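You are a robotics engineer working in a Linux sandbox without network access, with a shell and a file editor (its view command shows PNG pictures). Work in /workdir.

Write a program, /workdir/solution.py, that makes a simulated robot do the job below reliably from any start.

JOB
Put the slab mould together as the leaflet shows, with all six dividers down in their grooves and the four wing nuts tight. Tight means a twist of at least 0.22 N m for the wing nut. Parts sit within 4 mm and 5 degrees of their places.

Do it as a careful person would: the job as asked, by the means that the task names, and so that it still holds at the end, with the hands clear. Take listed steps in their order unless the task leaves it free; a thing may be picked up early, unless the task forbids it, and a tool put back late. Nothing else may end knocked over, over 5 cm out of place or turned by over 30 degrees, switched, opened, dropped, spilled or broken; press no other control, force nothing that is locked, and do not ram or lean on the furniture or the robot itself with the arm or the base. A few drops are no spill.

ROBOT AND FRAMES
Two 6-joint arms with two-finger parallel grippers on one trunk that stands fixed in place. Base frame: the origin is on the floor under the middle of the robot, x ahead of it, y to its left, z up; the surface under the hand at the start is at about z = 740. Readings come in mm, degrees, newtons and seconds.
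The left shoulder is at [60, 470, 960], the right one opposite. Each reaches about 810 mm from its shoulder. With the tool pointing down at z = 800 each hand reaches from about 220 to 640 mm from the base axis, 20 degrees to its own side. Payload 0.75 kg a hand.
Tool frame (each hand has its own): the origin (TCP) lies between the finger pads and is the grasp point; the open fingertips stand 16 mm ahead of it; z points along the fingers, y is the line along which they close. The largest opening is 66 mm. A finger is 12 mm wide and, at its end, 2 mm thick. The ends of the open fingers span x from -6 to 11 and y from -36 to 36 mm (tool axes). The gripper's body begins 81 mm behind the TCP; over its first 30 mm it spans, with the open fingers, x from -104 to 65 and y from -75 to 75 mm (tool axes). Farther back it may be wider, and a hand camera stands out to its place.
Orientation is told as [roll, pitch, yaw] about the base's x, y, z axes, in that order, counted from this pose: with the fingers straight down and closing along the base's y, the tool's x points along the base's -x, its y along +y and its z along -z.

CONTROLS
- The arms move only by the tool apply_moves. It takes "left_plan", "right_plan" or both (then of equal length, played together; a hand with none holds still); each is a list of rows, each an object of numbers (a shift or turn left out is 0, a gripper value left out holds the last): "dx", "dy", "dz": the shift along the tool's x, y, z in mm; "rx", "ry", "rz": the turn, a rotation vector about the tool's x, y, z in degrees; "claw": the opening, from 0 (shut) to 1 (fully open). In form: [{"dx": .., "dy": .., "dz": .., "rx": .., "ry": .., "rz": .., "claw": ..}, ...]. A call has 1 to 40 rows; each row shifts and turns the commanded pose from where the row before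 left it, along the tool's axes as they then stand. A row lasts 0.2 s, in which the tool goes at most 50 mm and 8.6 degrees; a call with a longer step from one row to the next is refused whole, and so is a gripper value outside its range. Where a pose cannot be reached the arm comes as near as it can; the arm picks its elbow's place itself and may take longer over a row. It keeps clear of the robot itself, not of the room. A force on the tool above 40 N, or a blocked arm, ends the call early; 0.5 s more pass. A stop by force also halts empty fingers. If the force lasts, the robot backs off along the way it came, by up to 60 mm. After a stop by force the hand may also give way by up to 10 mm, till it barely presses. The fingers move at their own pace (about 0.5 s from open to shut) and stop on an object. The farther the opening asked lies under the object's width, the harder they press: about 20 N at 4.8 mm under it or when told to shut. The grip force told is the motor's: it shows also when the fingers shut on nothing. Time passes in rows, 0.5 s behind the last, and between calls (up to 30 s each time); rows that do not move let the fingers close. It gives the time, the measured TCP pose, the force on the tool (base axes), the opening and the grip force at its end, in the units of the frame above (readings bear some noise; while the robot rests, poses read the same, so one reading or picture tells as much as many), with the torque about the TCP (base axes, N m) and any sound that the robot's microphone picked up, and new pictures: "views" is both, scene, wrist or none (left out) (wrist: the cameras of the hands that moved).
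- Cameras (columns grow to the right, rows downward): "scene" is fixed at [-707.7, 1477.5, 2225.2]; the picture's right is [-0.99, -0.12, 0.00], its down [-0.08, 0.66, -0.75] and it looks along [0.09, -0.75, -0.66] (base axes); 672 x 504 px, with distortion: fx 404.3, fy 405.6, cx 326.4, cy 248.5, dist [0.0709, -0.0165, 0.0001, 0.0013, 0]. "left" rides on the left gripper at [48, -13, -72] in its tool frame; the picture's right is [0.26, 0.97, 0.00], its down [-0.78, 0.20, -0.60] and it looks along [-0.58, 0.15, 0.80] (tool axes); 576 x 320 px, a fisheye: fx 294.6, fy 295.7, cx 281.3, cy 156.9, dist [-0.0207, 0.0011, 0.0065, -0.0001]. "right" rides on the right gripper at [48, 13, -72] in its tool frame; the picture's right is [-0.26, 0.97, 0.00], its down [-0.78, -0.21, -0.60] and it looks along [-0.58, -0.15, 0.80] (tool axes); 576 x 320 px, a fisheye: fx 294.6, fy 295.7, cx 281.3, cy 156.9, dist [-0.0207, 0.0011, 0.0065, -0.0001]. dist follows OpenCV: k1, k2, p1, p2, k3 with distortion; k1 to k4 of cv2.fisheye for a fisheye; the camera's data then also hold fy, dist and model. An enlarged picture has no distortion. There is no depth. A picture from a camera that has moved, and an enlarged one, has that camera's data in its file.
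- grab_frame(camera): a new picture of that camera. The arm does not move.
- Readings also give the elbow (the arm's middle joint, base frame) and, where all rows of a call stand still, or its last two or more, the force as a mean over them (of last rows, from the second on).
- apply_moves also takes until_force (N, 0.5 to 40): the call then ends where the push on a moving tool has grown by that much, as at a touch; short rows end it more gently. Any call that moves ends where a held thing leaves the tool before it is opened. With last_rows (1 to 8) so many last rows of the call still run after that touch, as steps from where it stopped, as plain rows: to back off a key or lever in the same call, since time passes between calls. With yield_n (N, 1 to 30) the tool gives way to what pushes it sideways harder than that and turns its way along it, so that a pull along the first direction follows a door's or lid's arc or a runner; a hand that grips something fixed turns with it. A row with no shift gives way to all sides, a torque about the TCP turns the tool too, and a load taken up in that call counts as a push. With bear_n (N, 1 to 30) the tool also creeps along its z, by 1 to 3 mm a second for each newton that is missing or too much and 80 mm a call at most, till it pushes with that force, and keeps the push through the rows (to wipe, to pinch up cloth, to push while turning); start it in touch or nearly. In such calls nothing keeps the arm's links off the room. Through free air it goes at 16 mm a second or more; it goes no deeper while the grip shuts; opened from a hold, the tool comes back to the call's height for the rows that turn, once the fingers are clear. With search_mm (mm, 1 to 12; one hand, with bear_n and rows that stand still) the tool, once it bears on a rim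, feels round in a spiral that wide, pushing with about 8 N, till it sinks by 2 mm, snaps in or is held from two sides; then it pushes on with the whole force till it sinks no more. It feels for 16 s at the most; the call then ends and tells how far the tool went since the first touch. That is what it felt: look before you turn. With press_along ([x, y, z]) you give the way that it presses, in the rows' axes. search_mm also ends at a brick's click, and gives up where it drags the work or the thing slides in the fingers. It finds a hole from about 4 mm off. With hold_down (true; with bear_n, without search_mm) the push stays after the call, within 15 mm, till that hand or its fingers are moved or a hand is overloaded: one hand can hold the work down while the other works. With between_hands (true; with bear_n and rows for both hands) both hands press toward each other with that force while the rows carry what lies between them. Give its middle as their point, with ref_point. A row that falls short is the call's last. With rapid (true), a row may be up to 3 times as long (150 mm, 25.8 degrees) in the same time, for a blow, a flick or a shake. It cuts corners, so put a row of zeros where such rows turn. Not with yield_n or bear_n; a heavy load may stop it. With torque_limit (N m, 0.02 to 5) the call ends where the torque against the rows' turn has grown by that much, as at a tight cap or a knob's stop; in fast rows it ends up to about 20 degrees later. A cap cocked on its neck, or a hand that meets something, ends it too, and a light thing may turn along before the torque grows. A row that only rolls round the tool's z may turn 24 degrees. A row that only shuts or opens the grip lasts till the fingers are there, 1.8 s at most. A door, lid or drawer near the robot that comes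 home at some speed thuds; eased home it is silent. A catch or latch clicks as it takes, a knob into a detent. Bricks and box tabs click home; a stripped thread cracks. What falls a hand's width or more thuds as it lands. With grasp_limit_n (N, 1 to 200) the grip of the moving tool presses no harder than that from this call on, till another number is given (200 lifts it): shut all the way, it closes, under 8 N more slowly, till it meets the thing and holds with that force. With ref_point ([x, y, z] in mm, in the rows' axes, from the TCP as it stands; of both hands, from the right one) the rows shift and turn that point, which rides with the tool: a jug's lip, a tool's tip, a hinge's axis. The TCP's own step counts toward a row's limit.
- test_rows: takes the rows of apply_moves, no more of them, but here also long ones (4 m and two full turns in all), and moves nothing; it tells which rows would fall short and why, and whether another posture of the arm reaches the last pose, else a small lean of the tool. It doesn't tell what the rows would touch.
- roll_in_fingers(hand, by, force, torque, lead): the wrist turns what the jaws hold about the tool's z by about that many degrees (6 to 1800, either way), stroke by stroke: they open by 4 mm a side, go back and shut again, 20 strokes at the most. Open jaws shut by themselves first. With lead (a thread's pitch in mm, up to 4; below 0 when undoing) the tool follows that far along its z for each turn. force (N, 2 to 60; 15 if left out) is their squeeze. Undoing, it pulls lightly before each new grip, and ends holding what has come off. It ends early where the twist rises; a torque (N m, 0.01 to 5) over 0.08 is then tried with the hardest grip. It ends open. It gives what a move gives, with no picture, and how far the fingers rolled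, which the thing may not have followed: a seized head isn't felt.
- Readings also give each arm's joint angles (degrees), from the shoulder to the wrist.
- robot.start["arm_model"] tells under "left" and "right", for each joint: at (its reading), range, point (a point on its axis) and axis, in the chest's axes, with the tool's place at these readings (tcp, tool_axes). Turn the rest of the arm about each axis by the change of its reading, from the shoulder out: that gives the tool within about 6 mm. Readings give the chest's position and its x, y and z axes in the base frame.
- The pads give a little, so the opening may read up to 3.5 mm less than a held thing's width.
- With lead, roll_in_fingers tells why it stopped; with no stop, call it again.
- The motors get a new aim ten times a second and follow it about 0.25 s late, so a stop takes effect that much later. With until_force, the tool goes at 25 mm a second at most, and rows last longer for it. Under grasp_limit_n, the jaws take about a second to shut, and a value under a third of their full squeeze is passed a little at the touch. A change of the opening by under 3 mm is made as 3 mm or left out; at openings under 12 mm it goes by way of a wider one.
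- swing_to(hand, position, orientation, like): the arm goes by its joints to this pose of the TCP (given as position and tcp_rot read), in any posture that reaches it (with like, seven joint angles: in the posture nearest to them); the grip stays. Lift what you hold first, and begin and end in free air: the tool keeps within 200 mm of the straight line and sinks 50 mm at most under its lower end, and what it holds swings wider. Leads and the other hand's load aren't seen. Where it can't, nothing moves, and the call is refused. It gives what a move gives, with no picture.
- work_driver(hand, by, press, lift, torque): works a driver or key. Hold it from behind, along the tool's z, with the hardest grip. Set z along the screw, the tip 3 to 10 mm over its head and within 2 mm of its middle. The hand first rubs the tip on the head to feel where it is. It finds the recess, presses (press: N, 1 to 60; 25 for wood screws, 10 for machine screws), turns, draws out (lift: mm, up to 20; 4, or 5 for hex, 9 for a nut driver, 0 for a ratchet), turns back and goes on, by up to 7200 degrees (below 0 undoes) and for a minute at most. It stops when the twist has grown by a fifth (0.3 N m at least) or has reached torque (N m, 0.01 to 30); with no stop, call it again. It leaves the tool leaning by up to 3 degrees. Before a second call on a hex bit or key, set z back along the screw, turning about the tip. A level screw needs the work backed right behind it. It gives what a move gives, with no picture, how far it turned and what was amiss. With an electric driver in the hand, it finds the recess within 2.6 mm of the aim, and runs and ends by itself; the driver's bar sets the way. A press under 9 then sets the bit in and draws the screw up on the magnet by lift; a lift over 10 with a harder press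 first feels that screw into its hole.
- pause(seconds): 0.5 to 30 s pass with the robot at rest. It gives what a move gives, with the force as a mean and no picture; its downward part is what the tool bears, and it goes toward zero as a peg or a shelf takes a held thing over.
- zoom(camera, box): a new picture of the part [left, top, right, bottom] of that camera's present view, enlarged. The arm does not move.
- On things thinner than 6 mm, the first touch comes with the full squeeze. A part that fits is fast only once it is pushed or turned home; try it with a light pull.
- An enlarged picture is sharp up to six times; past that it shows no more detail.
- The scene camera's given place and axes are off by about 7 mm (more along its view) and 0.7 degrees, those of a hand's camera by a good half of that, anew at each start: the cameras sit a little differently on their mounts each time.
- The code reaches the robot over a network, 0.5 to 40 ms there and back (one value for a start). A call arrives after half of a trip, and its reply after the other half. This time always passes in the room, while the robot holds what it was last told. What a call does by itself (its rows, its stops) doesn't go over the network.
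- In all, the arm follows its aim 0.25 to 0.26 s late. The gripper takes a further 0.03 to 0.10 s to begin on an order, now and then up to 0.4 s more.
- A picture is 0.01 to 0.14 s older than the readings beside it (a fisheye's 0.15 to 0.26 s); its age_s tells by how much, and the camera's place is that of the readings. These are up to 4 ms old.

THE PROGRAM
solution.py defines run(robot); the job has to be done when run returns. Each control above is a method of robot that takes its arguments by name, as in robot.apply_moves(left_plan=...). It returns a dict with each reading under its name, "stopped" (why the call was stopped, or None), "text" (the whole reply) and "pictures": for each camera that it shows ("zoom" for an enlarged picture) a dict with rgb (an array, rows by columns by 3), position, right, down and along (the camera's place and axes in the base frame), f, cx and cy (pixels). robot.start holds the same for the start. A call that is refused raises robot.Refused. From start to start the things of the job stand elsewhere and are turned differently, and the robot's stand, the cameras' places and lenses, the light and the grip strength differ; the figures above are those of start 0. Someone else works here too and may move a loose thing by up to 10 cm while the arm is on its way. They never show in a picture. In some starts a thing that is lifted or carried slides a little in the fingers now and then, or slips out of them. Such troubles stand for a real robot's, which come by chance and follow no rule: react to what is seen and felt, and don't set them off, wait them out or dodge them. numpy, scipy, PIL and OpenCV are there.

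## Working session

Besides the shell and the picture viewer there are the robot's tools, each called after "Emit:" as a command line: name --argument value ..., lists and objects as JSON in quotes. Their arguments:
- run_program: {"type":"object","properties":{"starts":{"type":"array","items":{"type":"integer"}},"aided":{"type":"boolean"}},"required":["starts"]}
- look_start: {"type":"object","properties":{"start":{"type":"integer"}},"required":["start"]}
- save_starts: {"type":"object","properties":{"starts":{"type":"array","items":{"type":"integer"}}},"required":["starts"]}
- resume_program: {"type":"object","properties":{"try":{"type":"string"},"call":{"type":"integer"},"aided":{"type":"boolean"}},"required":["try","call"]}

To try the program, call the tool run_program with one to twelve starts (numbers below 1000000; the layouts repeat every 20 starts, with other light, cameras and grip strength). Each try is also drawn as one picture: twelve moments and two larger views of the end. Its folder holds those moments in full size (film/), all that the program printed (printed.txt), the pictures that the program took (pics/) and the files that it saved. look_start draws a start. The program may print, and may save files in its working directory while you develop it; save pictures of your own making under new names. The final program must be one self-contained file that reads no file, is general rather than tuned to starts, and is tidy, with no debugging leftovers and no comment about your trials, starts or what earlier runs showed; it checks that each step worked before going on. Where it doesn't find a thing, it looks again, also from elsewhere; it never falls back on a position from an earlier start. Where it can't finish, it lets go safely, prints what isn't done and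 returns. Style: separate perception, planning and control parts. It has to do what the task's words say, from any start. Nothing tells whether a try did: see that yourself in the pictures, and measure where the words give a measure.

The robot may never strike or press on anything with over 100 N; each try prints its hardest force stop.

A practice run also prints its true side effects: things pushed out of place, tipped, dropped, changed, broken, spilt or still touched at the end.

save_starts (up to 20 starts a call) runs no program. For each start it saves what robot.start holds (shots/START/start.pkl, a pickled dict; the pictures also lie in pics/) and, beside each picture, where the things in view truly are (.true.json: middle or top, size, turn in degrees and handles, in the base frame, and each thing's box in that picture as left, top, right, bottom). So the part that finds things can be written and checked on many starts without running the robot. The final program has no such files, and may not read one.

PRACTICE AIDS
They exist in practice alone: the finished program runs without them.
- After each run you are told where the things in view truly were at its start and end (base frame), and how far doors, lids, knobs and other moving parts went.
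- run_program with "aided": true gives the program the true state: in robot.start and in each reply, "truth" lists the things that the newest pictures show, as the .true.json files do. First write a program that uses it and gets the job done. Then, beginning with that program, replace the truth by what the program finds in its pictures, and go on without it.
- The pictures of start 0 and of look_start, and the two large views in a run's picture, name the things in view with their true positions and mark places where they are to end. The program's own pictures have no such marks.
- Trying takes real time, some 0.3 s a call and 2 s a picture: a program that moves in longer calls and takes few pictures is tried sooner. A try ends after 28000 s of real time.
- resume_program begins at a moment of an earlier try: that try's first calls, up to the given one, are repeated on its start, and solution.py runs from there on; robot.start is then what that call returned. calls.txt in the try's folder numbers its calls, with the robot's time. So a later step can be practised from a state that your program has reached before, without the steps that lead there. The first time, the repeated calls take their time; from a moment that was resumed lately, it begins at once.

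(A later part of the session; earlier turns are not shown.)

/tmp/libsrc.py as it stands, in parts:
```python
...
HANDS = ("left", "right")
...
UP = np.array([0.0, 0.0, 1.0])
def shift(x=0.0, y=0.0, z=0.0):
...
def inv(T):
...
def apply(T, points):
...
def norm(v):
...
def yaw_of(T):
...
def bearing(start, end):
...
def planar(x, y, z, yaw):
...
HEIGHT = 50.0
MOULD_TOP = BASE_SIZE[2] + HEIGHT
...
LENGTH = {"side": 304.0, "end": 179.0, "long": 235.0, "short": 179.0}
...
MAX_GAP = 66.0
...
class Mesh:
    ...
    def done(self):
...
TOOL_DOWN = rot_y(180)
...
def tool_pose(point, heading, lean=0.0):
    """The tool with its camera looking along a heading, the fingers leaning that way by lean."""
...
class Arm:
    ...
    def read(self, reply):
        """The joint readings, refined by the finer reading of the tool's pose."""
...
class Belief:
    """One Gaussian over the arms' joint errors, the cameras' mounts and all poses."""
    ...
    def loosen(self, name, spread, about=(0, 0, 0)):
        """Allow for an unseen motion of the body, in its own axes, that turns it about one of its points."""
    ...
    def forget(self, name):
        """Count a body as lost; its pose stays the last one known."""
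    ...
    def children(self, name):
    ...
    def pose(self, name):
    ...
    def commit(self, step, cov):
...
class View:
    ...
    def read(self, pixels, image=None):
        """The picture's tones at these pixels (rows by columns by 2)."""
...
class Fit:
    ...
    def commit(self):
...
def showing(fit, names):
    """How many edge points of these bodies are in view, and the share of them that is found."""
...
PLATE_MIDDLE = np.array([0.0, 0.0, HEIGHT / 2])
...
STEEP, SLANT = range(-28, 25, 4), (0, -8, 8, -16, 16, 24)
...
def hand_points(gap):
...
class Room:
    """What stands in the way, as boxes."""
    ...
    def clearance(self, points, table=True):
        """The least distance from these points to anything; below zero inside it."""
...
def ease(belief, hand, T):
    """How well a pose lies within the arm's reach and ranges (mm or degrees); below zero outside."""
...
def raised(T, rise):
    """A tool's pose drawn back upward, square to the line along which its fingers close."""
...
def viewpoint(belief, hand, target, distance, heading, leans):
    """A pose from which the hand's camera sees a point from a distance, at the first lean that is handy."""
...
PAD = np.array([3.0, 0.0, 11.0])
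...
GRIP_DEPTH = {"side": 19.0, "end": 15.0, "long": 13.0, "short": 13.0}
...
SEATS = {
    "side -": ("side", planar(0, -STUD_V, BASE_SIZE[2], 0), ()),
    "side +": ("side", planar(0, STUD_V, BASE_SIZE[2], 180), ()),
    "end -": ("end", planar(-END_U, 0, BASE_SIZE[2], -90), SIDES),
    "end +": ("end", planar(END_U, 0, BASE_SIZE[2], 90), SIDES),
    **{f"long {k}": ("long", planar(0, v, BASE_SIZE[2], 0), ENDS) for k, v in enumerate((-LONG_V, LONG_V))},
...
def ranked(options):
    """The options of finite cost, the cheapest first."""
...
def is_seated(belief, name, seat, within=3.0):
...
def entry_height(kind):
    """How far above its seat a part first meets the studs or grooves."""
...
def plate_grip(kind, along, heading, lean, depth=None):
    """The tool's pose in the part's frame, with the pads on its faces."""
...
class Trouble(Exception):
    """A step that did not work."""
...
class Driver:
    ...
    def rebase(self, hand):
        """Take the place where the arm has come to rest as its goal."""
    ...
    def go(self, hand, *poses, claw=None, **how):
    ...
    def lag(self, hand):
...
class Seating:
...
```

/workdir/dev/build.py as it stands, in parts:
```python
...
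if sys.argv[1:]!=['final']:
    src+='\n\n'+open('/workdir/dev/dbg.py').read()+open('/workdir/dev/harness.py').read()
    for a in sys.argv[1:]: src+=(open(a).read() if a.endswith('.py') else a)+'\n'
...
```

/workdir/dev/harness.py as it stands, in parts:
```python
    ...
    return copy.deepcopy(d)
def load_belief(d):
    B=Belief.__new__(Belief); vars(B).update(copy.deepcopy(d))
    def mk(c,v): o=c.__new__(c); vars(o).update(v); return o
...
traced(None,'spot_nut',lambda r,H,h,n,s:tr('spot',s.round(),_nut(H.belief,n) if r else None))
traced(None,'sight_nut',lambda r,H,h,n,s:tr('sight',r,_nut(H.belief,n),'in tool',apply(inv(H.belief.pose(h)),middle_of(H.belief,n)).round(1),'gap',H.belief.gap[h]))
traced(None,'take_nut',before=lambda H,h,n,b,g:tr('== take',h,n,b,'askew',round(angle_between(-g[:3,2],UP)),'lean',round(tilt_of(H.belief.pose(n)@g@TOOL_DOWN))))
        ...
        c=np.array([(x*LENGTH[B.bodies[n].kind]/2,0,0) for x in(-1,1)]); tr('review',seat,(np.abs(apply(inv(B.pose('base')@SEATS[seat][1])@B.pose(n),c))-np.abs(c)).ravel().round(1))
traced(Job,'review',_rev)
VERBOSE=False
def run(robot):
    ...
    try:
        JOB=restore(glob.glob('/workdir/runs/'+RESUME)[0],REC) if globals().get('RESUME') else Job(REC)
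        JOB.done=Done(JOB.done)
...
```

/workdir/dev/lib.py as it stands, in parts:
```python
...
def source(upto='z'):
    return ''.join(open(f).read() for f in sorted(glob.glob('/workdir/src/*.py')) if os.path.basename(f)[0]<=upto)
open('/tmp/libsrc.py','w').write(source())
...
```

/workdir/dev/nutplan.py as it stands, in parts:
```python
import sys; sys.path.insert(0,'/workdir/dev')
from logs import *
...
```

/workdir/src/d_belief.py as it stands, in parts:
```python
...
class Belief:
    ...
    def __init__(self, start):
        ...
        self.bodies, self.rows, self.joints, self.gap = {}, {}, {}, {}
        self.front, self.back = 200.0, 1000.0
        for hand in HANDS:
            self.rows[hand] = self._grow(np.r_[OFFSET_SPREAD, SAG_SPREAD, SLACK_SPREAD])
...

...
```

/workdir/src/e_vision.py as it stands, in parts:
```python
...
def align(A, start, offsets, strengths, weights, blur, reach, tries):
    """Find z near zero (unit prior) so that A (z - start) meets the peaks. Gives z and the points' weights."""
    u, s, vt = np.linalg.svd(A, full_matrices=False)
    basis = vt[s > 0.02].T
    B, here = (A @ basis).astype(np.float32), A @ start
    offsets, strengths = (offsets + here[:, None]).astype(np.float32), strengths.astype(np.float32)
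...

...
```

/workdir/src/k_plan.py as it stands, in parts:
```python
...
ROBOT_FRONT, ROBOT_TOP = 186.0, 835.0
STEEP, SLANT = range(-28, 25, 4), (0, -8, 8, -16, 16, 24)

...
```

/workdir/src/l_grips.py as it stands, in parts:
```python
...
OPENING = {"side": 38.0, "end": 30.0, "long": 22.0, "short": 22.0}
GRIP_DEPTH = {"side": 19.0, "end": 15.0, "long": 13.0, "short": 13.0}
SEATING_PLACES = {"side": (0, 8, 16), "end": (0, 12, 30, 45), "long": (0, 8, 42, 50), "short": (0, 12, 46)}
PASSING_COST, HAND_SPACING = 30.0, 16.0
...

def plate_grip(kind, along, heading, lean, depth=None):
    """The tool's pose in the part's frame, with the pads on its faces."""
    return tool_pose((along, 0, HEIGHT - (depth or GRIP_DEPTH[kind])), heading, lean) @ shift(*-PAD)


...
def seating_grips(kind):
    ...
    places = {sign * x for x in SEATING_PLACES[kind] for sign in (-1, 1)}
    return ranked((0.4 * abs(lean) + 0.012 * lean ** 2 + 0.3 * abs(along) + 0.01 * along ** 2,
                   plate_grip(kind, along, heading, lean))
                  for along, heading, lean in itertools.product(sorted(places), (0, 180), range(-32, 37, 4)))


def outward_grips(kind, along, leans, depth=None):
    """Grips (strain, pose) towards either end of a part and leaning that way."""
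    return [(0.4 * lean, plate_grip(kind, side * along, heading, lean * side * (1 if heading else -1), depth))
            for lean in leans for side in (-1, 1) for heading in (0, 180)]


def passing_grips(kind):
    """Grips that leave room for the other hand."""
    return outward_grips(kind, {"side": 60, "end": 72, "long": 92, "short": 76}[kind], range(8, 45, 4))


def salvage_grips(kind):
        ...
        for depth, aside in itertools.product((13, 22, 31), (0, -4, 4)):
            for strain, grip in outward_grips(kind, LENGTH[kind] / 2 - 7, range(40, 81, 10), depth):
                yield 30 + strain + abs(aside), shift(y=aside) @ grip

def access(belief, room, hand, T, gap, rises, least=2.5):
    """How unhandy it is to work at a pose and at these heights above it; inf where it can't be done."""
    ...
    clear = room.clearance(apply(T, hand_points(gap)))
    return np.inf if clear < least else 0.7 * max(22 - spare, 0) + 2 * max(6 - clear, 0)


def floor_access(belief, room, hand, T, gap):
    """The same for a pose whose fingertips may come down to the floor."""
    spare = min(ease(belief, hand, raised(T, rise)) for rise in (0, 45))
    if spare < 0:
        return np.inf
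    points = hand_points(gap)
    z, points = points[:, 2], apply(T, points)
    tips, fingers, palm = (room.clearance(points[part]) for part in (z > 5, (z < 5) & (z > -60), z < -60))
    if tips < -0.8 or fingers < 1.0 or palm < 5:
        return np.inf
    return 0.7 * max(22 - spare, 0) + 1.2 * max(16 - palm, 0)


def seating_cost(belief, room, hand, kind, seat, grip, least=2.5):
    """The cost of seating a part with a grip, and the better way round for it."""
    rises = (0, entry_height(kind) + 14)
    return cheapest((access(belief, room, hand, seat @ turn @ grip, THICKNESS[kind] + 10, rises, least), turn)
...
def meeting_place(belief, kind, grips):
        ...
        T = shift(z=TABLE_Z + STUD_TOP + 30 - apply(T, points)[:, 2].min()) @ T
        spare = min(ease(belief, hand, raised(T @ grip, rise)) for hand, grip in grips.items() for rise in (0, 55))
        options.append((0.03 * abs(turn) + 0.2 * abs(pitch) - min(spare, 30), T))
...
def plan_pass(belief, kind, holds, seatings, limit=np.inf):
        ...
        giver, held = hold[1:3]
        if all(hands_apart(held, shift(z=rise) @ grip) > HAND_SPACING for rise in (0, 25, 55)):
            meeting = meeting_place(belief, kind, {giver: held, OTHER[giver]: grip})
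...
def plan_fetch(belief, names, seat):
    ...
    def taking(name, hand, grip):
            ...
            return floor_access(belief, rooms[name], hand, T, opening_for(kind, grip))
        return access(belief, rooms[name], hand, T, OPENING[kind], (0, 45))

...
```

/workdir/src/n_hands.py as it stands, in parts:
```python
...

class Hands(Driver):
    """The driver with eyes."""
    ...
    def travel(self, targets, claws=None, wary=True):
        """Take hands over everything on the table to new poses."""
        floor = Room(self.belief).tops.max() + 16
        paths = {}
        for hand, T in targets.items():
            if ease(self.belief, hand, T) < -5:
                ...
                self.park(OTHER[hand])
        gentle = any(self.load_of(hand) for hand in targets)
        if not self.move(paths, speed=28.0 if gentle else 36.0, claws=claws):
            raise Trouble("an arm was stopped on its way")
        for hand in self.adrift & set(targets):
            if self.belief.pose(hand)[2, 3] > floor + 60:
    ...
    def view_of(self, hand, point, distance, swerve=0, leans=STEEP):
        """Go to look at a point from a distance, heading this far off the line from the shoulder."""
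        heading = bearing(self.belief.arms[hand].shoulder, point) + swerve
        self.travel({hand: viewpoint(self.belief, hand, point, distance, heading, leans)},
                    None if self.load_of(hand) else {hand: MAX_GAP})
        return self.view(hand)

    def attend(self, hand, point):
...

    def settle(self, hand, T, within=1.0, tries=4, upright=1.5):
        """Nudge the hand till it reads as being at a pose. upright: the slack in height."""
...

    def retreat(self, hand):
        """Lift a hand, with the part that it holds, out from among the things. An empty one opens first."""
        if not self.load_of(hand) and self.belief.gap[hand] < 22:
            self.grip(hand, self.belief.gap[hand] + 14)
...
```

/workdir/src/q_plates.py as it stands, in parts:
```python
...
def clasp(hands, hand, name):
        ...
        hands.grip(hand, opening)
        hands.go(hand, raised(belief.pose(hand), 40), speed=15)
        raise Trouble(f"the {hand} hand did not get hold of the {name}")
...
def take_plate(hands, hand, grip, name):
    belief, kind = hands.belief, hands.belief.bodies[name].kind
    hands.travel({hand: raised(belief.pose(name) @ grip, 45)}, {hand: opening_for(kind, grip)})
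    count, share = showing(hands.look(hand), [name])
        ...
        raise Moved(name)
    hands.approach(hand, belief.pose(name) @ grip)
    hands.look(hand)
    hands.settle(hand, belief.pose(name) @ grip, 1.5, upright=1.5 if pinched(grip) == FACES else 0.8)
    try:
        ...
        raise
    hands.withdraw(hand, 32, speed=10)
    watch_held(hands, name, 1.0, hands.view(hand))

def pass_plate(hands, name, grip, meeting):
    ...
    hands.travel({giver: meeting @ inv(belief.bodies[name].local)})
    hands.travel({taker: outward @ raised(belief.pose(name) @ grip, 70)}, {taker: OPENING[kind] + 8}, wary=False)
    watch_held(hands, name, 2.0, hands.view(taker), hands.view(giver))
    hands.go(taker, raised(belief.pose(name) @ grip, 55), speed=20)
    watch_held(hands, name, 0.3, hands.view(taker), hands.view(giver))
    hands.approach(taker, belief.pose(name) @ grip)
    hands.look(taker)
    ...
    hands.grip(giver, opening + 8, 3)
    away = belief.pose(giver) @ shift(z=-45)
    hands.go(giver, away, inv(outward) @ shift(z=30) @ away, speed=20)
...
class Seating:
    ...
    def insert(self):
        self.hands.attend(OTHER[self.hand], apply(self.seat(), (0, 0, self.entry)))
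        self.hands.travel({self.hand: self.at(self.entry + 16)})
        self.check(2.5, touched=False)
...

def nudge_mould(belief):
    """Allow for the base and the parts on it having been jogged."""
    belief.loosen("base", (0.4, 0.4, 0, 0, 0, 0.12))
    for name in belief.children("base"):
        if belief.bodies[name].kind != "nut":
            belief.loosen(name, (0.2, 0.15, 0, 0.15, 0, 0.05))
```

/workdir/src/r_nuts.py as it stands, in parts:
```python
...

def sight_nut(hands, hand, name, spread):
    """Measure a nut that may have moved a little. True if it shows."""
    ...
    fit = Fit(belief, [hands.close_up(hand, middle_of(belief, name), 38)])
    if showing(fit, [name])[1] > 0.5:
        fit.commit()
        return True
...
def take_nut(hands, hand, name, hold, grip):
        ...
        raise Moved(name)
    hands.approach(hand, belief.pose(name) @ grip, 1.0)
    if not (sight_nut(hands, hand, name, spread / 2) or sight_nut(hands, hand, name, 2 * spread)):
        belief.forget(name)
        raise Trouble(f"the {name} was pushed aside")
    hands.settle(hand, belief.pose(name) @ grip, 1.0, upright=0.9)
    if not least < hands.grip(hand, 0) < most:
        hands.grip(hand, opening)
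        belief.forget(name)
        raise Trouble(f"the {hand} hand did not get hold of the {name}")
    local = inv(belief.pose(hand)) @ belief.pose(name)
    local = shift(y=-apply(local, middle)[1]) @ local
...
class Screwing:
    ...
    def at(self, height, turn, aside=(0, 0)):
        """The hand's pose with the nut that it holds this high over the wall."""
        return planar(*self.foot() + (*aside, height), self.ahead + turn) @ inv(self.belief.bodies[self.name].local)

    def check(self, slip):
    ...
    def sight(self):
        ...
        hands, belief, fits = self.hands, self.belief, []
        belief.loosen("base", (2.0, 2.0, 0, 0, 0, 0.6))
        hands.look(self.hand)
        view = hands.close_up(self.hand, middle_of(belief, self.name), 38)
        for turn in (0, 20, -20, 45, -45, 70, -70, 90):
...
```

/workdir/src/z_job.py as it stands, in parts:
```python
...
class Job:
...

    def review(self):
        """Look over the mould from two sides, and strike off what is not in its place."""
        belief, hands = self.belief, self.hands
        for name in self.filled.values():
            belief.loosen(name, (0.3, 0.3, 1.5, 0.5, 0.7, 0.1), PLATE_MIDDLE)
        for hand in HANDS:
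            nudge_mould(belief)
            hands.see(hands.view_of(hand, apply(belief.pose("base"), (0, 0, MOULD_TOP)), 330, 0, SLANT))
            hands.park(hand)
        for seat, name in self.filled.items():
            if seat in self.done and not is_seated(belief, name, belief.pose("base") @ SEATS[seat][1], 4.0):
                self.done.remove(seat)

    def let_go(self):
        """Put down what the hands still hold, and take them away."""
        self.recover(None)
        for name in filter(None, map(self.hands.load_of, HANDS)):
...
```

```bash
cd /workdir; cat > dev/sub.py <<'EOF'
def sub(f,a,b):
    f='/workdir/'+f if '/' in f else '/workdir/src/'+f+'.py'
    s=open(f).read(); assert s.count(a)==1,(f,s.count(a),a); open(f,'w').write(s.replace(a,b))
EOF
python3 - <<'EOF'
import sys; sys.path.insert(0,'/workdir/dev')
from sub import sub
sub('e_vision','''    u, s, vt = np.linalg.svd(A, full_matrices=False)
    basis = vt[s > 0.02].T
''','''    values, vectors = np.linalg.eigh(A.T @ A)
    basis = vectors[:, values > 4e-4]
''')
# grips that failed
sub('d_belief','''        self.front, self.back = 200.0, 1000.0
''','''        self.front, self.back, self.failed_grips = 200.0, 1000.0, []
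''')
sub('l_grips','''GRIP_DEPTH = {"side": 19.0, "end": 15.0, "long": 13.0, "short": 13.0}
''','''GRIP_DEPTHS = {24.0: 0.0, 15.0: 14.0}  # how far under a part's top the pads are, and the cost of that
HOVER, LINE_UP, ENTRY_HOVER = 58.0, 38.0, 24.0
''')
sub('l_grips','''def plate_grip(kind, along, heading, lean, depth=None):
    """The tool's pose in the part's frame, with the pads on its faces."""
    return tool_pose((along, 0, HEIGHT - (depth or GRIP_DEPTH[kind])), heading, lean) @ shift(*-PAD)
''','''def plate_grip(along, heading, lean, depth):
    """The tool's pose in the part's frame, with the pads on its faces."""
    return tool_pose((along, 0, HEIGHT - depth), heading, lean) @ shift(*-PAD)
''')
sub('l_grips','''    return ranked((0.4 * abs(lean) + 0.012 * lean ** 2 + 0.3 * abs(along) + 0.01 * along ** 2,
                   plate_grip(kind, along, heading, lean))
                  for along, heading, lean in itertools.product(sorted(places), (0, 180), range(-32, 37, 4)))


def outward_grips(kind, along, leans, depth=None):
    """Grips (strain, pose) towards either end of a part and leaning that way."""
    return [(0.4 * lean, plate_grip(kind, side * along, heading, lean * side * (1 if heading else -1), depth))
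            for lean in leans for side in (-1, 1) for heading in (0, 180)]


def passing_grips(kind):
    """Grips that leave room for the other hand."""
    return outward_grips(kind, {"side": 60, "end": 72, "long": 92, "short": 76}[kind], range(8, 45, 4))
''','''    return ranked((0.4 * abs(lean) + 0.012 * lean ** 2 + 0.3 * abs(along) + 0.01 * along ** 2 + GRIP_DEPTHS[depth],
                   plate_grip(along, heading, lean, depth)) for along, heading, lean, depth
                  in itertools.product(sorted(places), (0, 180), range(-32, 37, 4), GRIP_DEPTHS))


def outward_grips(along, leans, depth):
    """Grips (strain, pose) towards either end of a part and leaning that way."""
    return [(0.4 * lean, plate_grip(side * along, heading, lean * side * (1 if heading else -1), depth))
            for lean in leans for side in (-1, 1) for heading in (0, 180)]


def passing_grips(kind):
    """Grips that leave room for the other hand."""
    along = {"side": 60, "end": 72, "long": 92, "short": 74}[kind]
    return [(strain + cost, grip) for depth, cost in GRIP_DEPTHS.items()
            for strain, grip in outward_grips(along, range(8, 45, 4), depth)]
''')
sub('l_grips','outward_grips(kind, LENGTH[kind] / 2 - 7,','outward_grips(LENGTH[kind] / 2 - 7,')
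sub('l_grips','''def access(belief, room, hand, T, gap, rises, least=2.5):''','''def discredit(belief, T):
    """The extra cost of a tool pose that is like one in which a grip has failed."""
    return 25.0 * sum(norm((T - failed)[:3, 3]) < 8 and (T * failed)[:3, :3].sum() > 2.9
                      for failed in belief.failed_grips)


def access(belief, room, hand, T, gap, rises, least=2.5):''')
sub('l_grips','''0.7 * max(22 - spare, 0) + 2 * max(6 - clear, 0)
''','''0.7 * max(22 - spare, 0) + 2 * max(6 - clear, 0) + discredit(belief, T)
''')
sub('l_grips','''    """The same for a pose whose fingertips may come down to the floor."""
    spare = min(ease(belief, hand, raised(T, rise)) for rise in (0, 45))
    if spare < 0:
        return np.inf
    points = hand_points(gap)
    z, points = points[:, 2], apply(T, points)
    tips, fingers, palm = (room.clearance(points[part]) for part in (z > 5, (z < 5) & (z > -60), z < -60))
    if tips < -0.8 or fingers < 1.0 or palm < 5:
        return np.inf
    return 0.7 * max(22 - spare, 0) + 1.2 * max(16 - palm, 0)
''','''    """The same for a pose whose fingertips may come down to the floor, though not close beside a step in it."""
    spare = min(ease(belief, hand, raised(T, rise)) for rise in (0, 45))
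    if spare < 0:
        return np.inf
    points = hand_points(gap)
    z, points = points[:, 2], apply(T, points)
    tips, fingers, palm = (room.clearance(points[part]) for part in (z > 5, (z < 5) & (z > -60), z < -60))
    if tips < -0.8 or fingers < 1.0 or palm < 5:
        return np.inf
    beside = room.clearance(points[z > -60] + 5 * UP)
    return (0.7 * max(22 - spare, 0) + 1.2 * max(16 - palm, 0) + 4 * max(4 - beside, 0) ** 2
            + discredit(belief, T))
''')
sub('l_grips','rises = (0, entry_height(kind) + 14)','rises = (0, entry_height(kind) + ENTRY_HOVER)')
sub('l_grips','''        spare = min(ease(belief, hand, raised(T @ grip, rise)) for hand, grip in grips.items() for rise in (0, 55))''',
'''        spare = min(ease(belief, hand, raised(T @ grip, rise)) for hand, grip in grips.items() for rise in (0, HOVER))''')
sub('l_grips','for rise in (0, 25, 55)):','for rise in (0, HOVER / 2, HOVER)):')
sub('l_grips','OPENING[kind], (0, 45))','OPENING[kind], (0, HOVER))')
sub('q_plates','hands.go(hand, raised(belief.pose(hand), 40), speed=15)','hands.go(hand, raised(belief.pose(hand), LINE_UP), speed=15)')
sub('q_plates','raised(belief.pose(name) @ grip, 45)}, {hand: opening_for','raised(belief.pose(name) @ grip, HOVER)}, {hand: opening_for')
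sub('q_plates','''    hands.approach(hand, belief.pose(name) @ grip)
    hands.look(hand)
''','''    belief.failed_grips.append(belief.pose(name) @ grip)
    hands.approach(hand, belief.pose(name) @ grip, rise=LINE_UP)
    hands.look(hand)
''')
sub('q_plates','''        raise
    hands.withdraw(hand, 32, speed=10)''','''        raise
    belief.failed_grips.pop()
    hands.withdraw(hand, 32, speed=10)''')
sub('q_plates','raised(belief.pose(name) @ grip, 70)}','raised(belief.pose(name) @ grip, HOVER + 15)}')
sub('q_plates','raised(belief.pose(name) @ grip, 55), speed=20)','raised(belief.pose(name) @ grip, HOVER), speed=20)')
sub('q_plates','hands.approach(taker, belief.pose(name) @ grip)','hands.approach(taker, belief.pose(name) @ grip, rise=LINE_UP)')
sub('q_plates','away = belief.pose(giver) @ shift(z=-45)','away = belief.pose(giver) @ shift(z=-HOVER)')
sub('q_plates','self.at(self.entry + 16)})','self.at(self.entry + ENTRY_HOVER)})')
sub('q_plates','''def nudge_mould(belief):
    """Allow for the base and the parts on it having been jogged."""
    belief.loosen("base", (0.4, 0.4, 0, 0, 0, 0.12))
    for name in belief.children("base"):
        if belief.bodies[name].kind != "nut":
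            belief.loosen(name, (0.2, 0.15, 0, 0.15, 0, 0.05))''','''def nudge_mould(belief, amount=1.0):
    """Allow for the base and the parts on it having been jogged."""
    belief.loosen("base", amount * np.array((0.4, 0.4, 0, 0, 0, 0.12)))
    for name in belief.children("base"):
        if belief.bodies[name].kind != "nut":
            belief.loosen(name, min(amount, 2.5) * np.array((0.2, 0.15, 0, 0.15, 0, 0.05)))''')
# settling without leaning on things
s=open('/workdir/src/n_hands.py').read()
i,j=s.index('    def settle('),s.index('    def retreat(')
s=s[:i]+'''    def bears(self, hand):
        """Whether a hand at rest presses on something under it."""
        return self.reply[hand + "_ft_force"][2] > BEARING_FORCE

    def settle(self, hand, T, within=1.0, tries=4, upright=1.5):
        """Nudge the hand till it reads as being at a pose. upright: the slack in height.

        Where it meets something, it stays just above that. Gives how much too high it stays.
        """
        stayed = 0.0
        for attempt in range(tries + 1):
            miss = self.miss(hand, shift(z=stayed) @ T)
            if self.bears(hand):
                stayed += max(-miss[2], 0) + 0.8
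            elif attempt == tries or norm(miss[:2]) < within and abs(miss[2]) < upright and norm(miss[3:]) < 0.6 * within:
                break
            self.go(hand, shift(z=stayed) @ T, rest=1)
        return stayed

    def approach(self, hand, T, within=1.2, rise=26.0):
        """Come down to a pose among other things, lining up this high above it first."""
        above = raised(T, rise)
        self.go(hand, above, rest=1)
        self.settle(hand, above, 2.0, upright=5)
        if self.go(hand, T, speed=14, touching=True, rest=1) and self.lag(hand)[2] < 13:
            self.rebase(hand)
            if self.settle(hand, T, within) < 4.5 and self.miss(hand, T)[2] > -4.5:
                return
        self.go(hand, above, speed=14)
        raise Trouble(f"the {hand} hand met something on its way down")

'''+s[j:]
s=s.replace('''class Hands(Driver):''','''BEARING_FORCE = 8.0


class Hands(Driver):''')
open('/workdir/src/n_hands.py','w').write(s)
sub('n_hands','''        heading = bearing(self.belief.arms[hand].shoulder, point) + swerve
        self.travel({hand: viewpoint(self.belief, hand, point, distance, heading, leans)},
                    None if self.load_of(hand) else {hand: MAX_GAP})
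        return self.view(hand)
''','''        ahead = bearing(self.belief.arms[hand].shoulder, point)
        for share, lean, far in itertools.product((1, 0.6, 0.3, 0), (leans, STEEP, FLAT), (distance, min(distance, 270))):
            T = viewpoint(self.belief, hand, point, far, ahead + share * swerve, lean)
            if ease(self.belief, hand, T) > 0:
                break
        self.travel({hand: T}, None if self.load_of(hand) else {hand: MAX_GAP})
        return self.view(hand)
''')
sub('k_plan','STEEP, SLANT = range(-28, 25, 4), (0, -8, 8, -16, 16, 24)','STEEP, SLANT, FLAT = range(-28, 25, 4), (0, -8, 8, -16, 16, 24), (32, 40, 48)')
sub('n_hands','''        floor = Room(self.belief).tops.max() + 16
        paths = {}
''','''        gentle = any(self.load_of(hand) for hand in targets)
        floor = Room(self.belief).tops.max() + (24 if gentle else 16)
        paths = {}
''')
sub('n_hands','''        gentle = any(self.load_of(hand) for hand in targets)
        if not self.move''','''        if not self.move''')
sub('n_hands','if not self.load_of(hand) and self.belief.gap[hand] < 22:','if not self.load_of(hand) and 1.5 < self.belief.gap[hand] < 22:')
# nuts
sub('r_nuts','''    hands.approach(hand, belief.pose(name) @ grip, 1.0)
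    if not (sight_nut(hands, hand, name, spread / 2) or sight_nut(hands, hand, name, 2 * spread)):
        belief.forget(name)
        raise Trouble(f"the {name} was pushed aside")
    hands.settle(hand, belief.pose(name) @ grip, 1.0, upright=0.9)
    if not least < hands.grip(hand, 0) < most:
        hands.grip(hand, opening)
        belief.forget(name)
        raise Trouble(f"the {hand} hand did not get hold of the {name}")
''','''    belief.failed_grips.append(belief.pose(name) @ grip)
    hands.approach(hand, belief.pose(name) @ grip, 1.0)
    sight_nut(hands, hand, name, spread / 2, 0.4)
    hands.settle(hand, belief.pose(name) @ grip, 1.0, upright=0.9)
    if not least < hands.grip(hand, 0) < most:
        belief.forget(name)
        if belief.gap[hand] > 1.5:
            hands.go(hand, shift(z=1) @ belief.pose(hand), claw=opening, rest=4)
        raise Trouble(f"the {hand} hand did not get hold of the {name}")
    belief.failed_grips.pop()
''')
sub('r_nuts','def sight_nut(hands, hand, name, spread):','def sight_nut(hands, hand, name, spread, least=0.5):')
sub('r_nuts','''    if showing(fit, [name])[1] > 0.5:
        fit.commit()''','''    if showing(fit, [name])[1] > least:
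        fit.commit()''')
sub('r_nuts','''        return planar(*self.foot() + (*aside, height), self.ahead + turn) @ inv(self.belief.bodies[self.name].local)
''','''        local = self.belief.bodies[self.name].local
        return planar(*self.foot() + (*aside, height), self.ahead + turn + yaw_of(TOOL_DOWN @ local)) @ inv(local)
''')
sub('r_nuts','''        belief.loosen("base", (2.0, 2.0, 0, 0, 0, 0.6))
        hands.look(self.hand)
''','''        nudge_mould(belief, 5.0)
        hands.look(self.hand)
        belief.loosen(self.name, (0, 0, 0.5, 0, 0, 9))
''')
s=open('/workdir/src/z_job.py').read()
i,j=s.index('    def review('),s.index('    def let_go(')
s=s[:i]+'''    def review(self):
        """Look at the mould from two sides at once, and strike off what is not in its place."""
        belief, hands = self.belief, self.hands
        hands.park(*HANDS)
        middle = apply(belief.pose("base"), (0, 0, MOULD_TOP))
        for hand in HANDS:
            nudge_mould(belief, 3.0)
            hands.attend(hand, middle)
        for name in self.filled.values():
            belief.loosen(name, (0.5, 0.5, 1.2, 0.5, 0.5, 0.2), PLATE_MIDDLE)
        hands.see(*(hands.close_up(hand, middle, 190) for hand in HANDS))
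        for seat, name in self.filled.items():
            if seat in self.done and not is_seated(belief, name, belief.pose("base") @ SEATS[seat][1], 4.0):
                self.done.remove(seat)

'''+s[j:]
open('/workdir/src/z_job.py','w').write(s)
sub('dev/harness.py',"lambda r,H,h,n,s:tr('sight',r","lambda r,H,h,n,s,*a:tr('sight',r")
sub('dev/harness.py',"B=Belief.__new__(Belief); vars(B)","B=Belief.__new__(Belief); B.failed_grips=[]; vars(B)")
sub('dev/lib.py',"B=Belief.__new__(Belief); vars(B)","B=Belief.__new__(Belief); B.failed_grips=[]; vars(B)")
sub('dev/harness.py',"traced(Job,'review',_rev)","traced(Job,'review',_rev)\ntraced(Hands,'settle',lambda r,H,h,*a,**k:tr('stayed',round(r,1),H.reply[h+'_ft_force']) if r else 0)")
EOF
python3 dev/build.py; cat dev/nutplan.py | head -30; grep -ih "sound\|crack\|thud\|click" runs/027*/trace.txt | cut -c1-160 | sort | uniq -c | head
```

```text
3232 lines
import sys; sys.path.insert(0,'/workdir/dev')
from logs import *
np.set_printoptions(suppress=True,precision=0,linewidth=200)
L=pickle.load(open('/workdir/dev/layouts.pkl','rb'))
def report(B,n):
    t=time.time(); c,hold,g=plan_nut_grip(B,n,'left')
    if c==np.inf: return 'NONE'
    T=B.pose(n); c2,P=plan_release(B,'left',n,hold,g,free_spots(B,'left',n))
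    tips=apply(inv(g),[(-20,0,16),(20,0,16)])[:,2].max() if hold=='tips' else apply(inv(g),[(-15,0,13),(15,0,13)])[:,2].min()
    return f"{hold} z{tips:.1f} c{c:.0f} ask {angle_between(-g[:3,2],UP):.0f} lean {tilt_of(T@g@TOOL_DOWN):.0f} -> c{c2:.0f} tilt {tilt_of(P):.0f}"
def settle(B,T):
    for dz in np.arange(-6,9,0.5):
        U=shift(z=dz)@T; P=apply(U,NUT_POINTS); P=np.r_[P,(P+np.roll(P,2,0))/2]
        if (P[:,2]-floor_heights(B,P)).min()>-0.3: return U,dz
    return T,99
for s in map(int,sys.argv[1:]):
    S,th=snaps(s); B=S[-1][0]; B.front=200; B.back=700
    wh=[t for t in th if t['name']=='wall holder'][0]; off=np.r_[B.pose('wall holder')[:2,3]-wh['centre'][:2],0]
    nuts=L[s][2]
    for k,t in enumerate(nuts): B.put(f'nut #{k}','nut',None,planar(*(t['centre']+off),t['yaw'])@shift(*-NUT_MIDDLE),np.zeros(6))
    for k,t in enumerate(nuts):
        if t['tilt']<20: continue
        h=t['foot_top_z'][1]-t['foot_top_z'][0]-24*abs(np.cos(t['tilt']*RAD)); r=np.interp(h,[17*np.cos(a*RAD)+40*np.sin(a*RAD) for a in range(50)],range(50))
        opts=[settle(B,planar(*(t['centre']+off),t['yaw'])@rot_x(a*t['tilt'])@rot_z(b*r)@shift(*-NUT_MIDDLE)) for a in(1,-1) for b in((1,-1) if r>3 else (1,))]
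        m=min(abs(o[1]) for o in opts)
        for T,dz in [o for o in opts if abs(o[1])<m+1.5]:
            B.put(f'nut #{k}','nut',None,T,np.zeros(6)); n=f'nut #{k}'
            early=report(B,n) if t['centre'][2]<755 else '-'
            C=B.copy(); [C.forget(x) for x in C.children('wall holder')]
            print(s,t['centre'],'roll',round(r),'dz',dz,'| early',early,'| bare',report(C,n),flush=True)
```

```bash
cd /workdir; ls; wc -l src/*.py; ls runs | tail -30
```

```text
dev
pics
runs
shots
solution.py
src
src_bak1
src_bak2
src_bak3
start0
   126 src/a_common.py
   233 src/b_shapes.py
    97 src/c_arm.py
   182 src/d_belief.py
   224 src/e_vision.py
   123 src/f_find.py
   125 src/g_nuts.py
   122 src/h_plates.py
   137 src/k_plan.py
   249 src/l_grips.py
    95 src/l_haul.py
   146 src/l_nuts.py
   170 src/m_drive.py
   166 src/n_hands.py
    44 src/p_haul.py
   229 src/q_plates.py
   254 src/r_nuts.py
   322 src/z_job.py
  3044 total
014_start0
015_start0
016_start0
017_start0
018_start0
019_start0
020_start0
021_start0
022_start0
023_start3
024_start3
025_start1
025_start2
025_start3
025_start4
025_start5
025_start6
026_start4
027_start10
027_start11
027_start12
027_start13
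027_start14
027_start16
027_start17
027_start3
027_start6
027_start7
027_start8
027_start9
```

```bash
cd /workdir; cat dev/build.py; cat src/a_common.py src/b_shapes.py
```

```text
import sys,glob
src='\n\n'.join(open(f).read().strip('\n')+'\n' for f in sorted(glob.glob('/workdir/src/*.py')))
if sys.argv[1:]!=['final']:
    src+='\n\n'+open('/workdir/dev/dbg.py').read()+open('/workdir/dev/harness.py').read()
    for a in sys.argv[1:]: src+=(open(a).read() if a.endswith('.py') else a)+'\n'
compile(src,'solution.py','exec')
open('/workdir/solution.py','w').write(src); print(len(src.split('\n')),'lines')
"""Assemble the slab mould with two arms.

The file has five parts: geometry (poses, meshes, the arms), perception (a joint
estimate of the things and of the arms' errors, fed by edges in the pictures),
planning (grips, reach, clearance), control (moves and skills) and the job.
Lengths are in mm and angles in degrees throughout.
"""
import copy
import itertools

import cv2
import numpy as np
from scipy import ndimage
from scipy.spatial.transform import Rotation

# ----------------------------------------------------------------------------
# Geometry: poses
# ----------------------------------------------------------------------------

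HANDS = ("left", "right")
OTHER = {"left": "right", "right": "left"}
RAD = np.pi / 180
UP = np.array([0.0, 0.0, 1.0])


def shift(x=0.0, y=0.0, z=0.0):
    T = np.eye(4)
    T[:3, 3] = x, y, z
    return T


def _turn(i, j, angle):
    T = np.eye(4)
    T[i, i] = T[j, j] = np.cos(angle * RAD)
    T[j, i] = np.sin(angle * RAD)
    T[i, j] = -T[j, i]
    return T


def rot_x(angle):
    return _turn(1, 2, angle)


def rot_y(angle):
    return _turn(2, 0, angle)


def rot_z(angle):
    return _turn(0, 1, angle)


def inv(T):
    out = np.eye(4)
    out[:3, :3] = T[:3, :3].T
    out[:3, 3] = -T[:3, :3].T @ T[:3, 3]
    return out


def to_pose(v):
    """The pose for a shift and a rotation vector."""
    T = shift(*v[:3])
    T[:3, :3] = cv2.Rodrigues(np.asarray(v[3:], float) * RAD)[0]
    return T


def to_vector(T):
    return np.r_[T[:3, 3], Rotation.from_matrix(T[:3, :3]).as_rotvec(degrees=True)]


def apply(T, points):
    return np.asarray(points, float) @ T[:3, :3].T + T[:3, 3]


def blend(A, B, share):
    """The pose that lies this share of the way from A to B."""
    return A @ to_pose(to_vector(inv(A) @ B) * share)


def turn_about(point, vector):
    """The rotation by a rotation vector about a point."""
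    return shift(*point) @ to_pose(np.r_[0, 0, 0, vector]) @ shift(*-np.asarray(point))


def adjoint(T):
    """Maps a small motion in the frame T to a twist about the world's origin."""
    R, t = T[:3, :3], T[:3, 3]
    A = np.zeros((6, 6))
    A[:3, :3] = R
    A[:3, 3:] = np.cross(t, R.T).T * RAD
    A[3:, 3:] = R * RAD
    return A


def norm(v):
    return np.linalg.norm(v, axis=-1)


def unit(v):
    v = np.asarray(v, float)
    return v / (norm(v)[..., None] + 1e-12)


def wrap(angle, period=360.0):
    return (angle + period / 2) % period - period / 2


def yaw_of(T):
    return np.arctan2(T[1, 0], T[0, 0]) / RAD


def bearing(start, end):
    return np.arctan2(end[1] - start[1], end[0] - start[0]) / RAD


def angle_between(a, b):
    return np.arccos(np.clip(unit(a) @ unit(b), -1, 1)) / RAD


def tilt_of(T):
    return angle_between(T[:3, 2], UP)


def planar(x, y, z, yaw):
    return shift(x, y, z) @ rot_z(yaw)


# ----------------------------------------------------------------------------
# Geometry: the things as meshes
# ----------------------------------------------------------------------------

TABLE_Z = 740.0
BASE_SIZE = (320.0, 226.0, 18.0)
STUD_U, STUD_V, STUD_TOP = 139.0, 95.0, 80.0
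HEIGHT = 50.0
MOULD_TOP = BASE_SIZE[2] + HEIGHT
HOLDER_FLOOR = 10.0
END_U = 119.0
LONG_V = 29.0
SHORT_U = (-69.0, -23.0, 23.0, 69.0)
GROOVE_DEPTH, END_GROOVE, GROOVE = 6.0, 13.5, 5.5
SLOT, SLOT_DEPTH, LEAD_IN, CORNER = 5.8, 25.7, 2.0, 2.0
LENGTH = {"side": 304.0, "end": 179.0, "long": 235.0, "short": 179.0}
THICKNESS = {"side": 20.0, "end": 12.0, "long": 4.0, "short": 4.0}
LOOSE = (*LENGTH, "nut")
HUB_RADIUS, HUB_HEIGHT, BORE_RADIUS, WING_THICKNESS, WING_SPAN = 8.5, 12.0, 3.25, 5.7, 40.0
WING = [(6.0, 2.6), (13.8, 4.4), (19.8, 12.0), (19.8, 20.2), (18.8, 22.7), (16.5, 23.8), (12.2, 23.8), (10.0, 22.6),
        (6.0, 12.0)]
NUT_MIDDLE = np.array([0.0, 0.0, 12.0])
TIP_Z = 15.5
MAX_GAP = 66.0

# Colour of an upward face, and how much darker (in log brightness) an upright one is.
MATERIALS = {
    "table": ((135, 148, 150), 0.0),
    "base": ((238, 208, 135), 0.6),
    "holder": ((205, 172, 102), 0.45),
    "side": ((250, 218, 135), 0.7),
    "sink": ((200, 170, 95), 0.0),
    "end": ((188, 138, 92), 0.6),
    "long": ((245, 243, 238), 0.45),
    "short": ((120, 165, 198), 0.65),
    "steel": ((150, 140, 118), 0.0),
    "nut": ((58, 60, 63), 0.0),
    "bore": ((22, 20, 18), 0.0),
    "robot": ((38, 36, 34), 0.0),
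}


def tones(rgb, floor=12.0):
    """Log brightness, red against green and blue against both."""
    r, g, b = np.moveaxis(np.log(np.asarray(rgb, np.float32) + np.float32(floor)), -1, 0)
    return np.stack([0.3 * r + 0.55 * g + 0.15 * b, r - g, b - (r + g) / 2], -1)


def triangulate(ring):
    """Ear clipping of a flat ring of points."""
    normal = np.cross(ring, np.roll(ring, -1, 0)).sum(0)
    left, out = list(range(len(ring))), []
    while len(left) > 2:
        for k in range(len(left)):
            ear = [left[k - 1], left[k], left[(k + 1) % len(left)]]
            a, b, c = ring[ear]
            rest = ring[[i for i in left if i not in ear]]
            sides = [np.cross(q - p, rest - p) @ normal > -1e-6 for p, q in ((a, b), (b, c), (c, a))]
            if np.cross(b - a, c - b) @ normal > 1e-6 and not np.all(sides, 0).any():
                out.append(ear)
                left.pop(k)
                break
        else:
            break
    return out


class Mesh:
    """Triangles that hide and collide, and edges that are looked for in pictures."""

    def __init__(self):
        self.tris, self.tri_look, self.edges, self.solids = [], [], [], []

    def loft(self, low, high, material, blur=0.05, solid=True):
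        """Add the solid between two rings. blur: how ill-defined its edges are (None: not sought)."""
        low, high = np.array(low, float), np.array(high, float)
        if np.cross(low, np.roll(low, -1, 0)).sum(0) @ (high - low).mean(0) < 0:
            low, high = low[::-1], high[::-1]
        low2, high2 = np.roll(low, -1, 0), np.roll(high, -1, 0)
        wall = unit(np.cross(high2 - low, high - low2))
        cap = unit(np.cross(low, low2).sum(0))
        ears = np.array(triangulate(low))
        tris = [*np.stack([low, low2, high2], 1), *np.stack([low, high2, high], 1),
                *high[ears], *low[ears[:, ::-1]]]
        colour, shade = MATERIALS[material]
        self.tris += tris
        self.tri_look += [np.r_[tones(colour), shade]] * len(tris)
        if blur is not None:
            for i in range(len(low)):
                self.edges += [(low[i], low2[i], wall[i], -cap, blur), (high[i], high2[i], wall[i], cap, blur),
                               (low[i], high[i], wall[i], wall[i - 1], blur)]
        if solid:
            both = np.r_[low, high]
            self.solids.append((both.min(0), both.max(0)))
        return self

    def upright(self, outline, z0, z1, material, **how):
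        return self.loft([(x, y, z0) for x, y in outline], [(x, y, z1) for x, y in outline], material, **how)

    def plate(self, outline, thickness, material, **how):
        return self.loft([(x, -thickness / 2, z) for x, z in outline],
                         [(x, thickness / 2, z) for x, z in outline], material, **how)

    def box(self, xs, ys, zs, material, **how):
        return self.upright(rectangle(xs, ys), *zs, material, **how)

    def done(self):
        self.tris, self.tri_look = np.array(self.tris), np.array(self.tri_look)
        self.normals = unit(np.cross(self.tris[:, 1] - self.tris[:, 0], self.tris[:, 2] - self.tris[:, 0]))
        corners = self.tris.reshape(-1, 3)
        self.low, self.high = corners.min(0), corners.max(0)
        self.centre, self.radius = (self.low + self.high) / 2, norm(self.high - self.low) / 2
        self.solids = np.array(self.solids)
        rows = [np.zeros((0, 15))]
        for index, (a, b, n0, n1, blur) in enumerate(self.edges):
            count = max(1, int(norm(b - a) / 1.2))
            share = (np.arange(count)[:, None] + 0.5) / count
            rows.append(np.c_[a + share * (b - a), np.tile(np.r_[(b - a) / count, n0, n1, blur, index], (count, 1)),
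                              np.arange(count) - count // 2])
        self.samples = np.concatenate(rows)
        return self


def rectangle(xs, ys):
    return [(xs[0], ys[0]), (xs[1], ys[0]), (xs[1], ys[1]), (xs[0], ys[1])]


def circle(x, y, radius, count=20):
    angles = (np.arange(count) + 0.5) * 2 * np.pi / count
    return np.c_[x + radius * np.cos(angles), y + radius * np.sin(angles)]


def wall_mesh(kind, grooves):
    """A wall along x that stands on z = 0, with its grooves (place, width) towards +y."""
    a, b = LENGTH[kind] / 2, THICKNESS[kind] / 2
    outline = [(a, b), (a, -b), (-a, -b), (-a, b)]
    for x, width in sorted(grooves):
        outline += [(x - width / 2, b), (x - width / 2, b - GROOVE_DEPTH),
                    (x + width / 2, b - GROOVE_DEPTH), (x + width / 2, b)]
    mesh = Mesh().upright(outline, 0, HEIGHT, kind)
    if kind == "side":
        for x in (-STUD_U, STUD_U):
            mesh.upright(circle(x, 0, 5.6), HEIGHT - 0.5, HEIGHT + 0.01, "sink", blur=0.1, solid=False)
    return mesh.done()


def divider_mesh(kind, slots, open_at_top):
    a = LENGTH[kind] / 2
    outline = [(a - CORNER, 0), (a, CORNER), (a, HEIGHT - CORNER), (a - CORNER, HEIGHT), (CORNER - a, HEIGHT),
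               (-a, HEIGHT - CORNER), (-a, CORNER), (CORNER - a, 0)]
    for x in sorted(slots):
        w = SLOT / 2
        outline += [(x - w - LEAD_IN, 0), (x - w, 1.5 * LEAD_IN), (x - w, SLOT_DEPTH),
                    (x + w, SLOT_DEPTH), (x + w, 1.5 * LEAD_IN), (x + w + LEAD_IN, 0)]
    if open_at_top:
        outline = [(x, HEIGHT - z) for x, z in outline]
    return Mesh().plate(outline, THICKNESS[kind], kind).done()


STUDS = [(u * STUD_U, v * STUD_V) for u in (-1, 1) for v in (-1, 1)]


def base_mesh():
    a, b, top = BASE_SIZE[0] / 2, BASE_SIZE[1] / 2, BASE_SIZE[2]
    mesh = Mesh().box((-a, a), (-b, b), (0, top), "base", blur=0.2)
    for u, v in STUDS:
        mesh.upright(circle(u, v, 3.0, 12), top, STUD_TOP - 1.0, "steel", blur=0.15)
    return mesh.done()


def holder_mesh(size, slots, ribs):
    """A floor with ribs across it that leave a gap for each part."""
    a, b = size[0] / 2, size[1] / 2
    mesh = Mesh().box((-a, a), (-b, b), (0, HOLDER_FLOOR), "holder", blur=0.25)
    bounds = sorted([-b, b] + [y + sign * (THICKNESS[kind] / 2 + 1) for kind, _, y in slots for sign in (-1, 1)])
    for x, ys in itertools.product(ribs, zip(bounds[::2], bounds[1::2])):
        mesh.box((x - 7, x + 7), ys, (HOLDER_FLOOR, 24.0), "holder", blur=None)
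    return mesh.done()


def nut_mesh():
    mesh = Mesh().upright(circle(0, 0, HUB_RADIUS), 0, HUB_HEIGHT, "nut", blur=0.1)
    mesh.upright(circle(0, 0, BORE_RADIUS, 16), -0.01, HUB_HEIGHT + 0.01, "bore", blur=0.1, solid=False)
    for sign in (-1, 1):
        mesh.plate([(sign * x, z) for x, z in WING], WING_THICKNESS, "nut", blur=0.25)
    return mesh.done()


# Sections of a finger: tool z, x from and to, inner and outer face from the half opening.
FINGER = [(TIP_Z, -1.9, 7.8, 0.0, 1.3), (-27.5, -17.0, 16.9, 4.2, 19.6), (-58.0, -28.0, 33.0, 6.5, 26.0)]
# Boxes of the gripper's rail, body, bracket and camera.
PALM = [((-24, 28), (-76, 76), (-102, -76)), ((-26, 30), (-26, 26), (-215, -102)),
        ((-106, -26), (-26, 26), (-145, -92)), ((28, 67), (-34, 34), (-111, -65))]


def finger_mesh(sign):
    rings = [[(x, sign * y, z) for x, y in rectangle((x0, x1), (y0, y1))] for z, x0, x1, y0, y1 in FINGER]
    return Mesh().loft(rings[0], rings[1], "robot", blur=0.1).loft(rings[1], rings[2], "robot", blur=None).done()


def palm_mesh():
    mesh = Mesh()
    for xs, ys, zs in PALM:
        mesh.box(xs, ys, zs, "robot", blur=None)
    return mesh.done()


def build_meshes():
    return {
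        "base": base_mesh(),
        "side": wall_mesh("side", [(-END_U, END_GROOVE), (END_U, END_GROOVE)] + [(u, GROOVE) for u in SHORT_U]),
        "end": wall_mesh("end", [(-LONG_V, GROOVE), (LONG_V, GROOVE)]),
        "long": divider_mesh("long", SHORT_U, True),
        "short": divider_mesh("short", (-LONG_V, LONG_V), False),
        "nut": nut_mesh(),
        "wall holder": holder_mesh(WALL_HOLDER, WALL_SLOTS, (-5, 115)),
        "divider holder": holder_mesh(DIVIDER_HOLDER, DIVIDER_SLOTS, (-48, 48)),
        "finger+": finger_mesh(1),
        "finger-": finger_mesh(-1),
        "palm": palm_mesh(),
    }


# The holders' frames have x along the parts that stand in them. Slots: kind and place.
WALL_HOLDER, DIVIDER_HOLDER = (310.0, 190.0), (245.0, 236.0)
WALL_SLOTS = [("end", 55.0, -70.0), ("end", 55.0, -26.0), ("side", 0.0, 20.0), ("side", 0.0, 70.0)]
DIVIDER_SLOTS = [(kind, 0.0, y) for kind, y in zip(["long"] * 2 + ["short"] * 4, range(100, -101, -40))]

SLOTS = {"base": [], "wall holder": WALL_SLOTS, "divider holder": DIVIDER_SLOTS}

MESHES = build_meshes()
```

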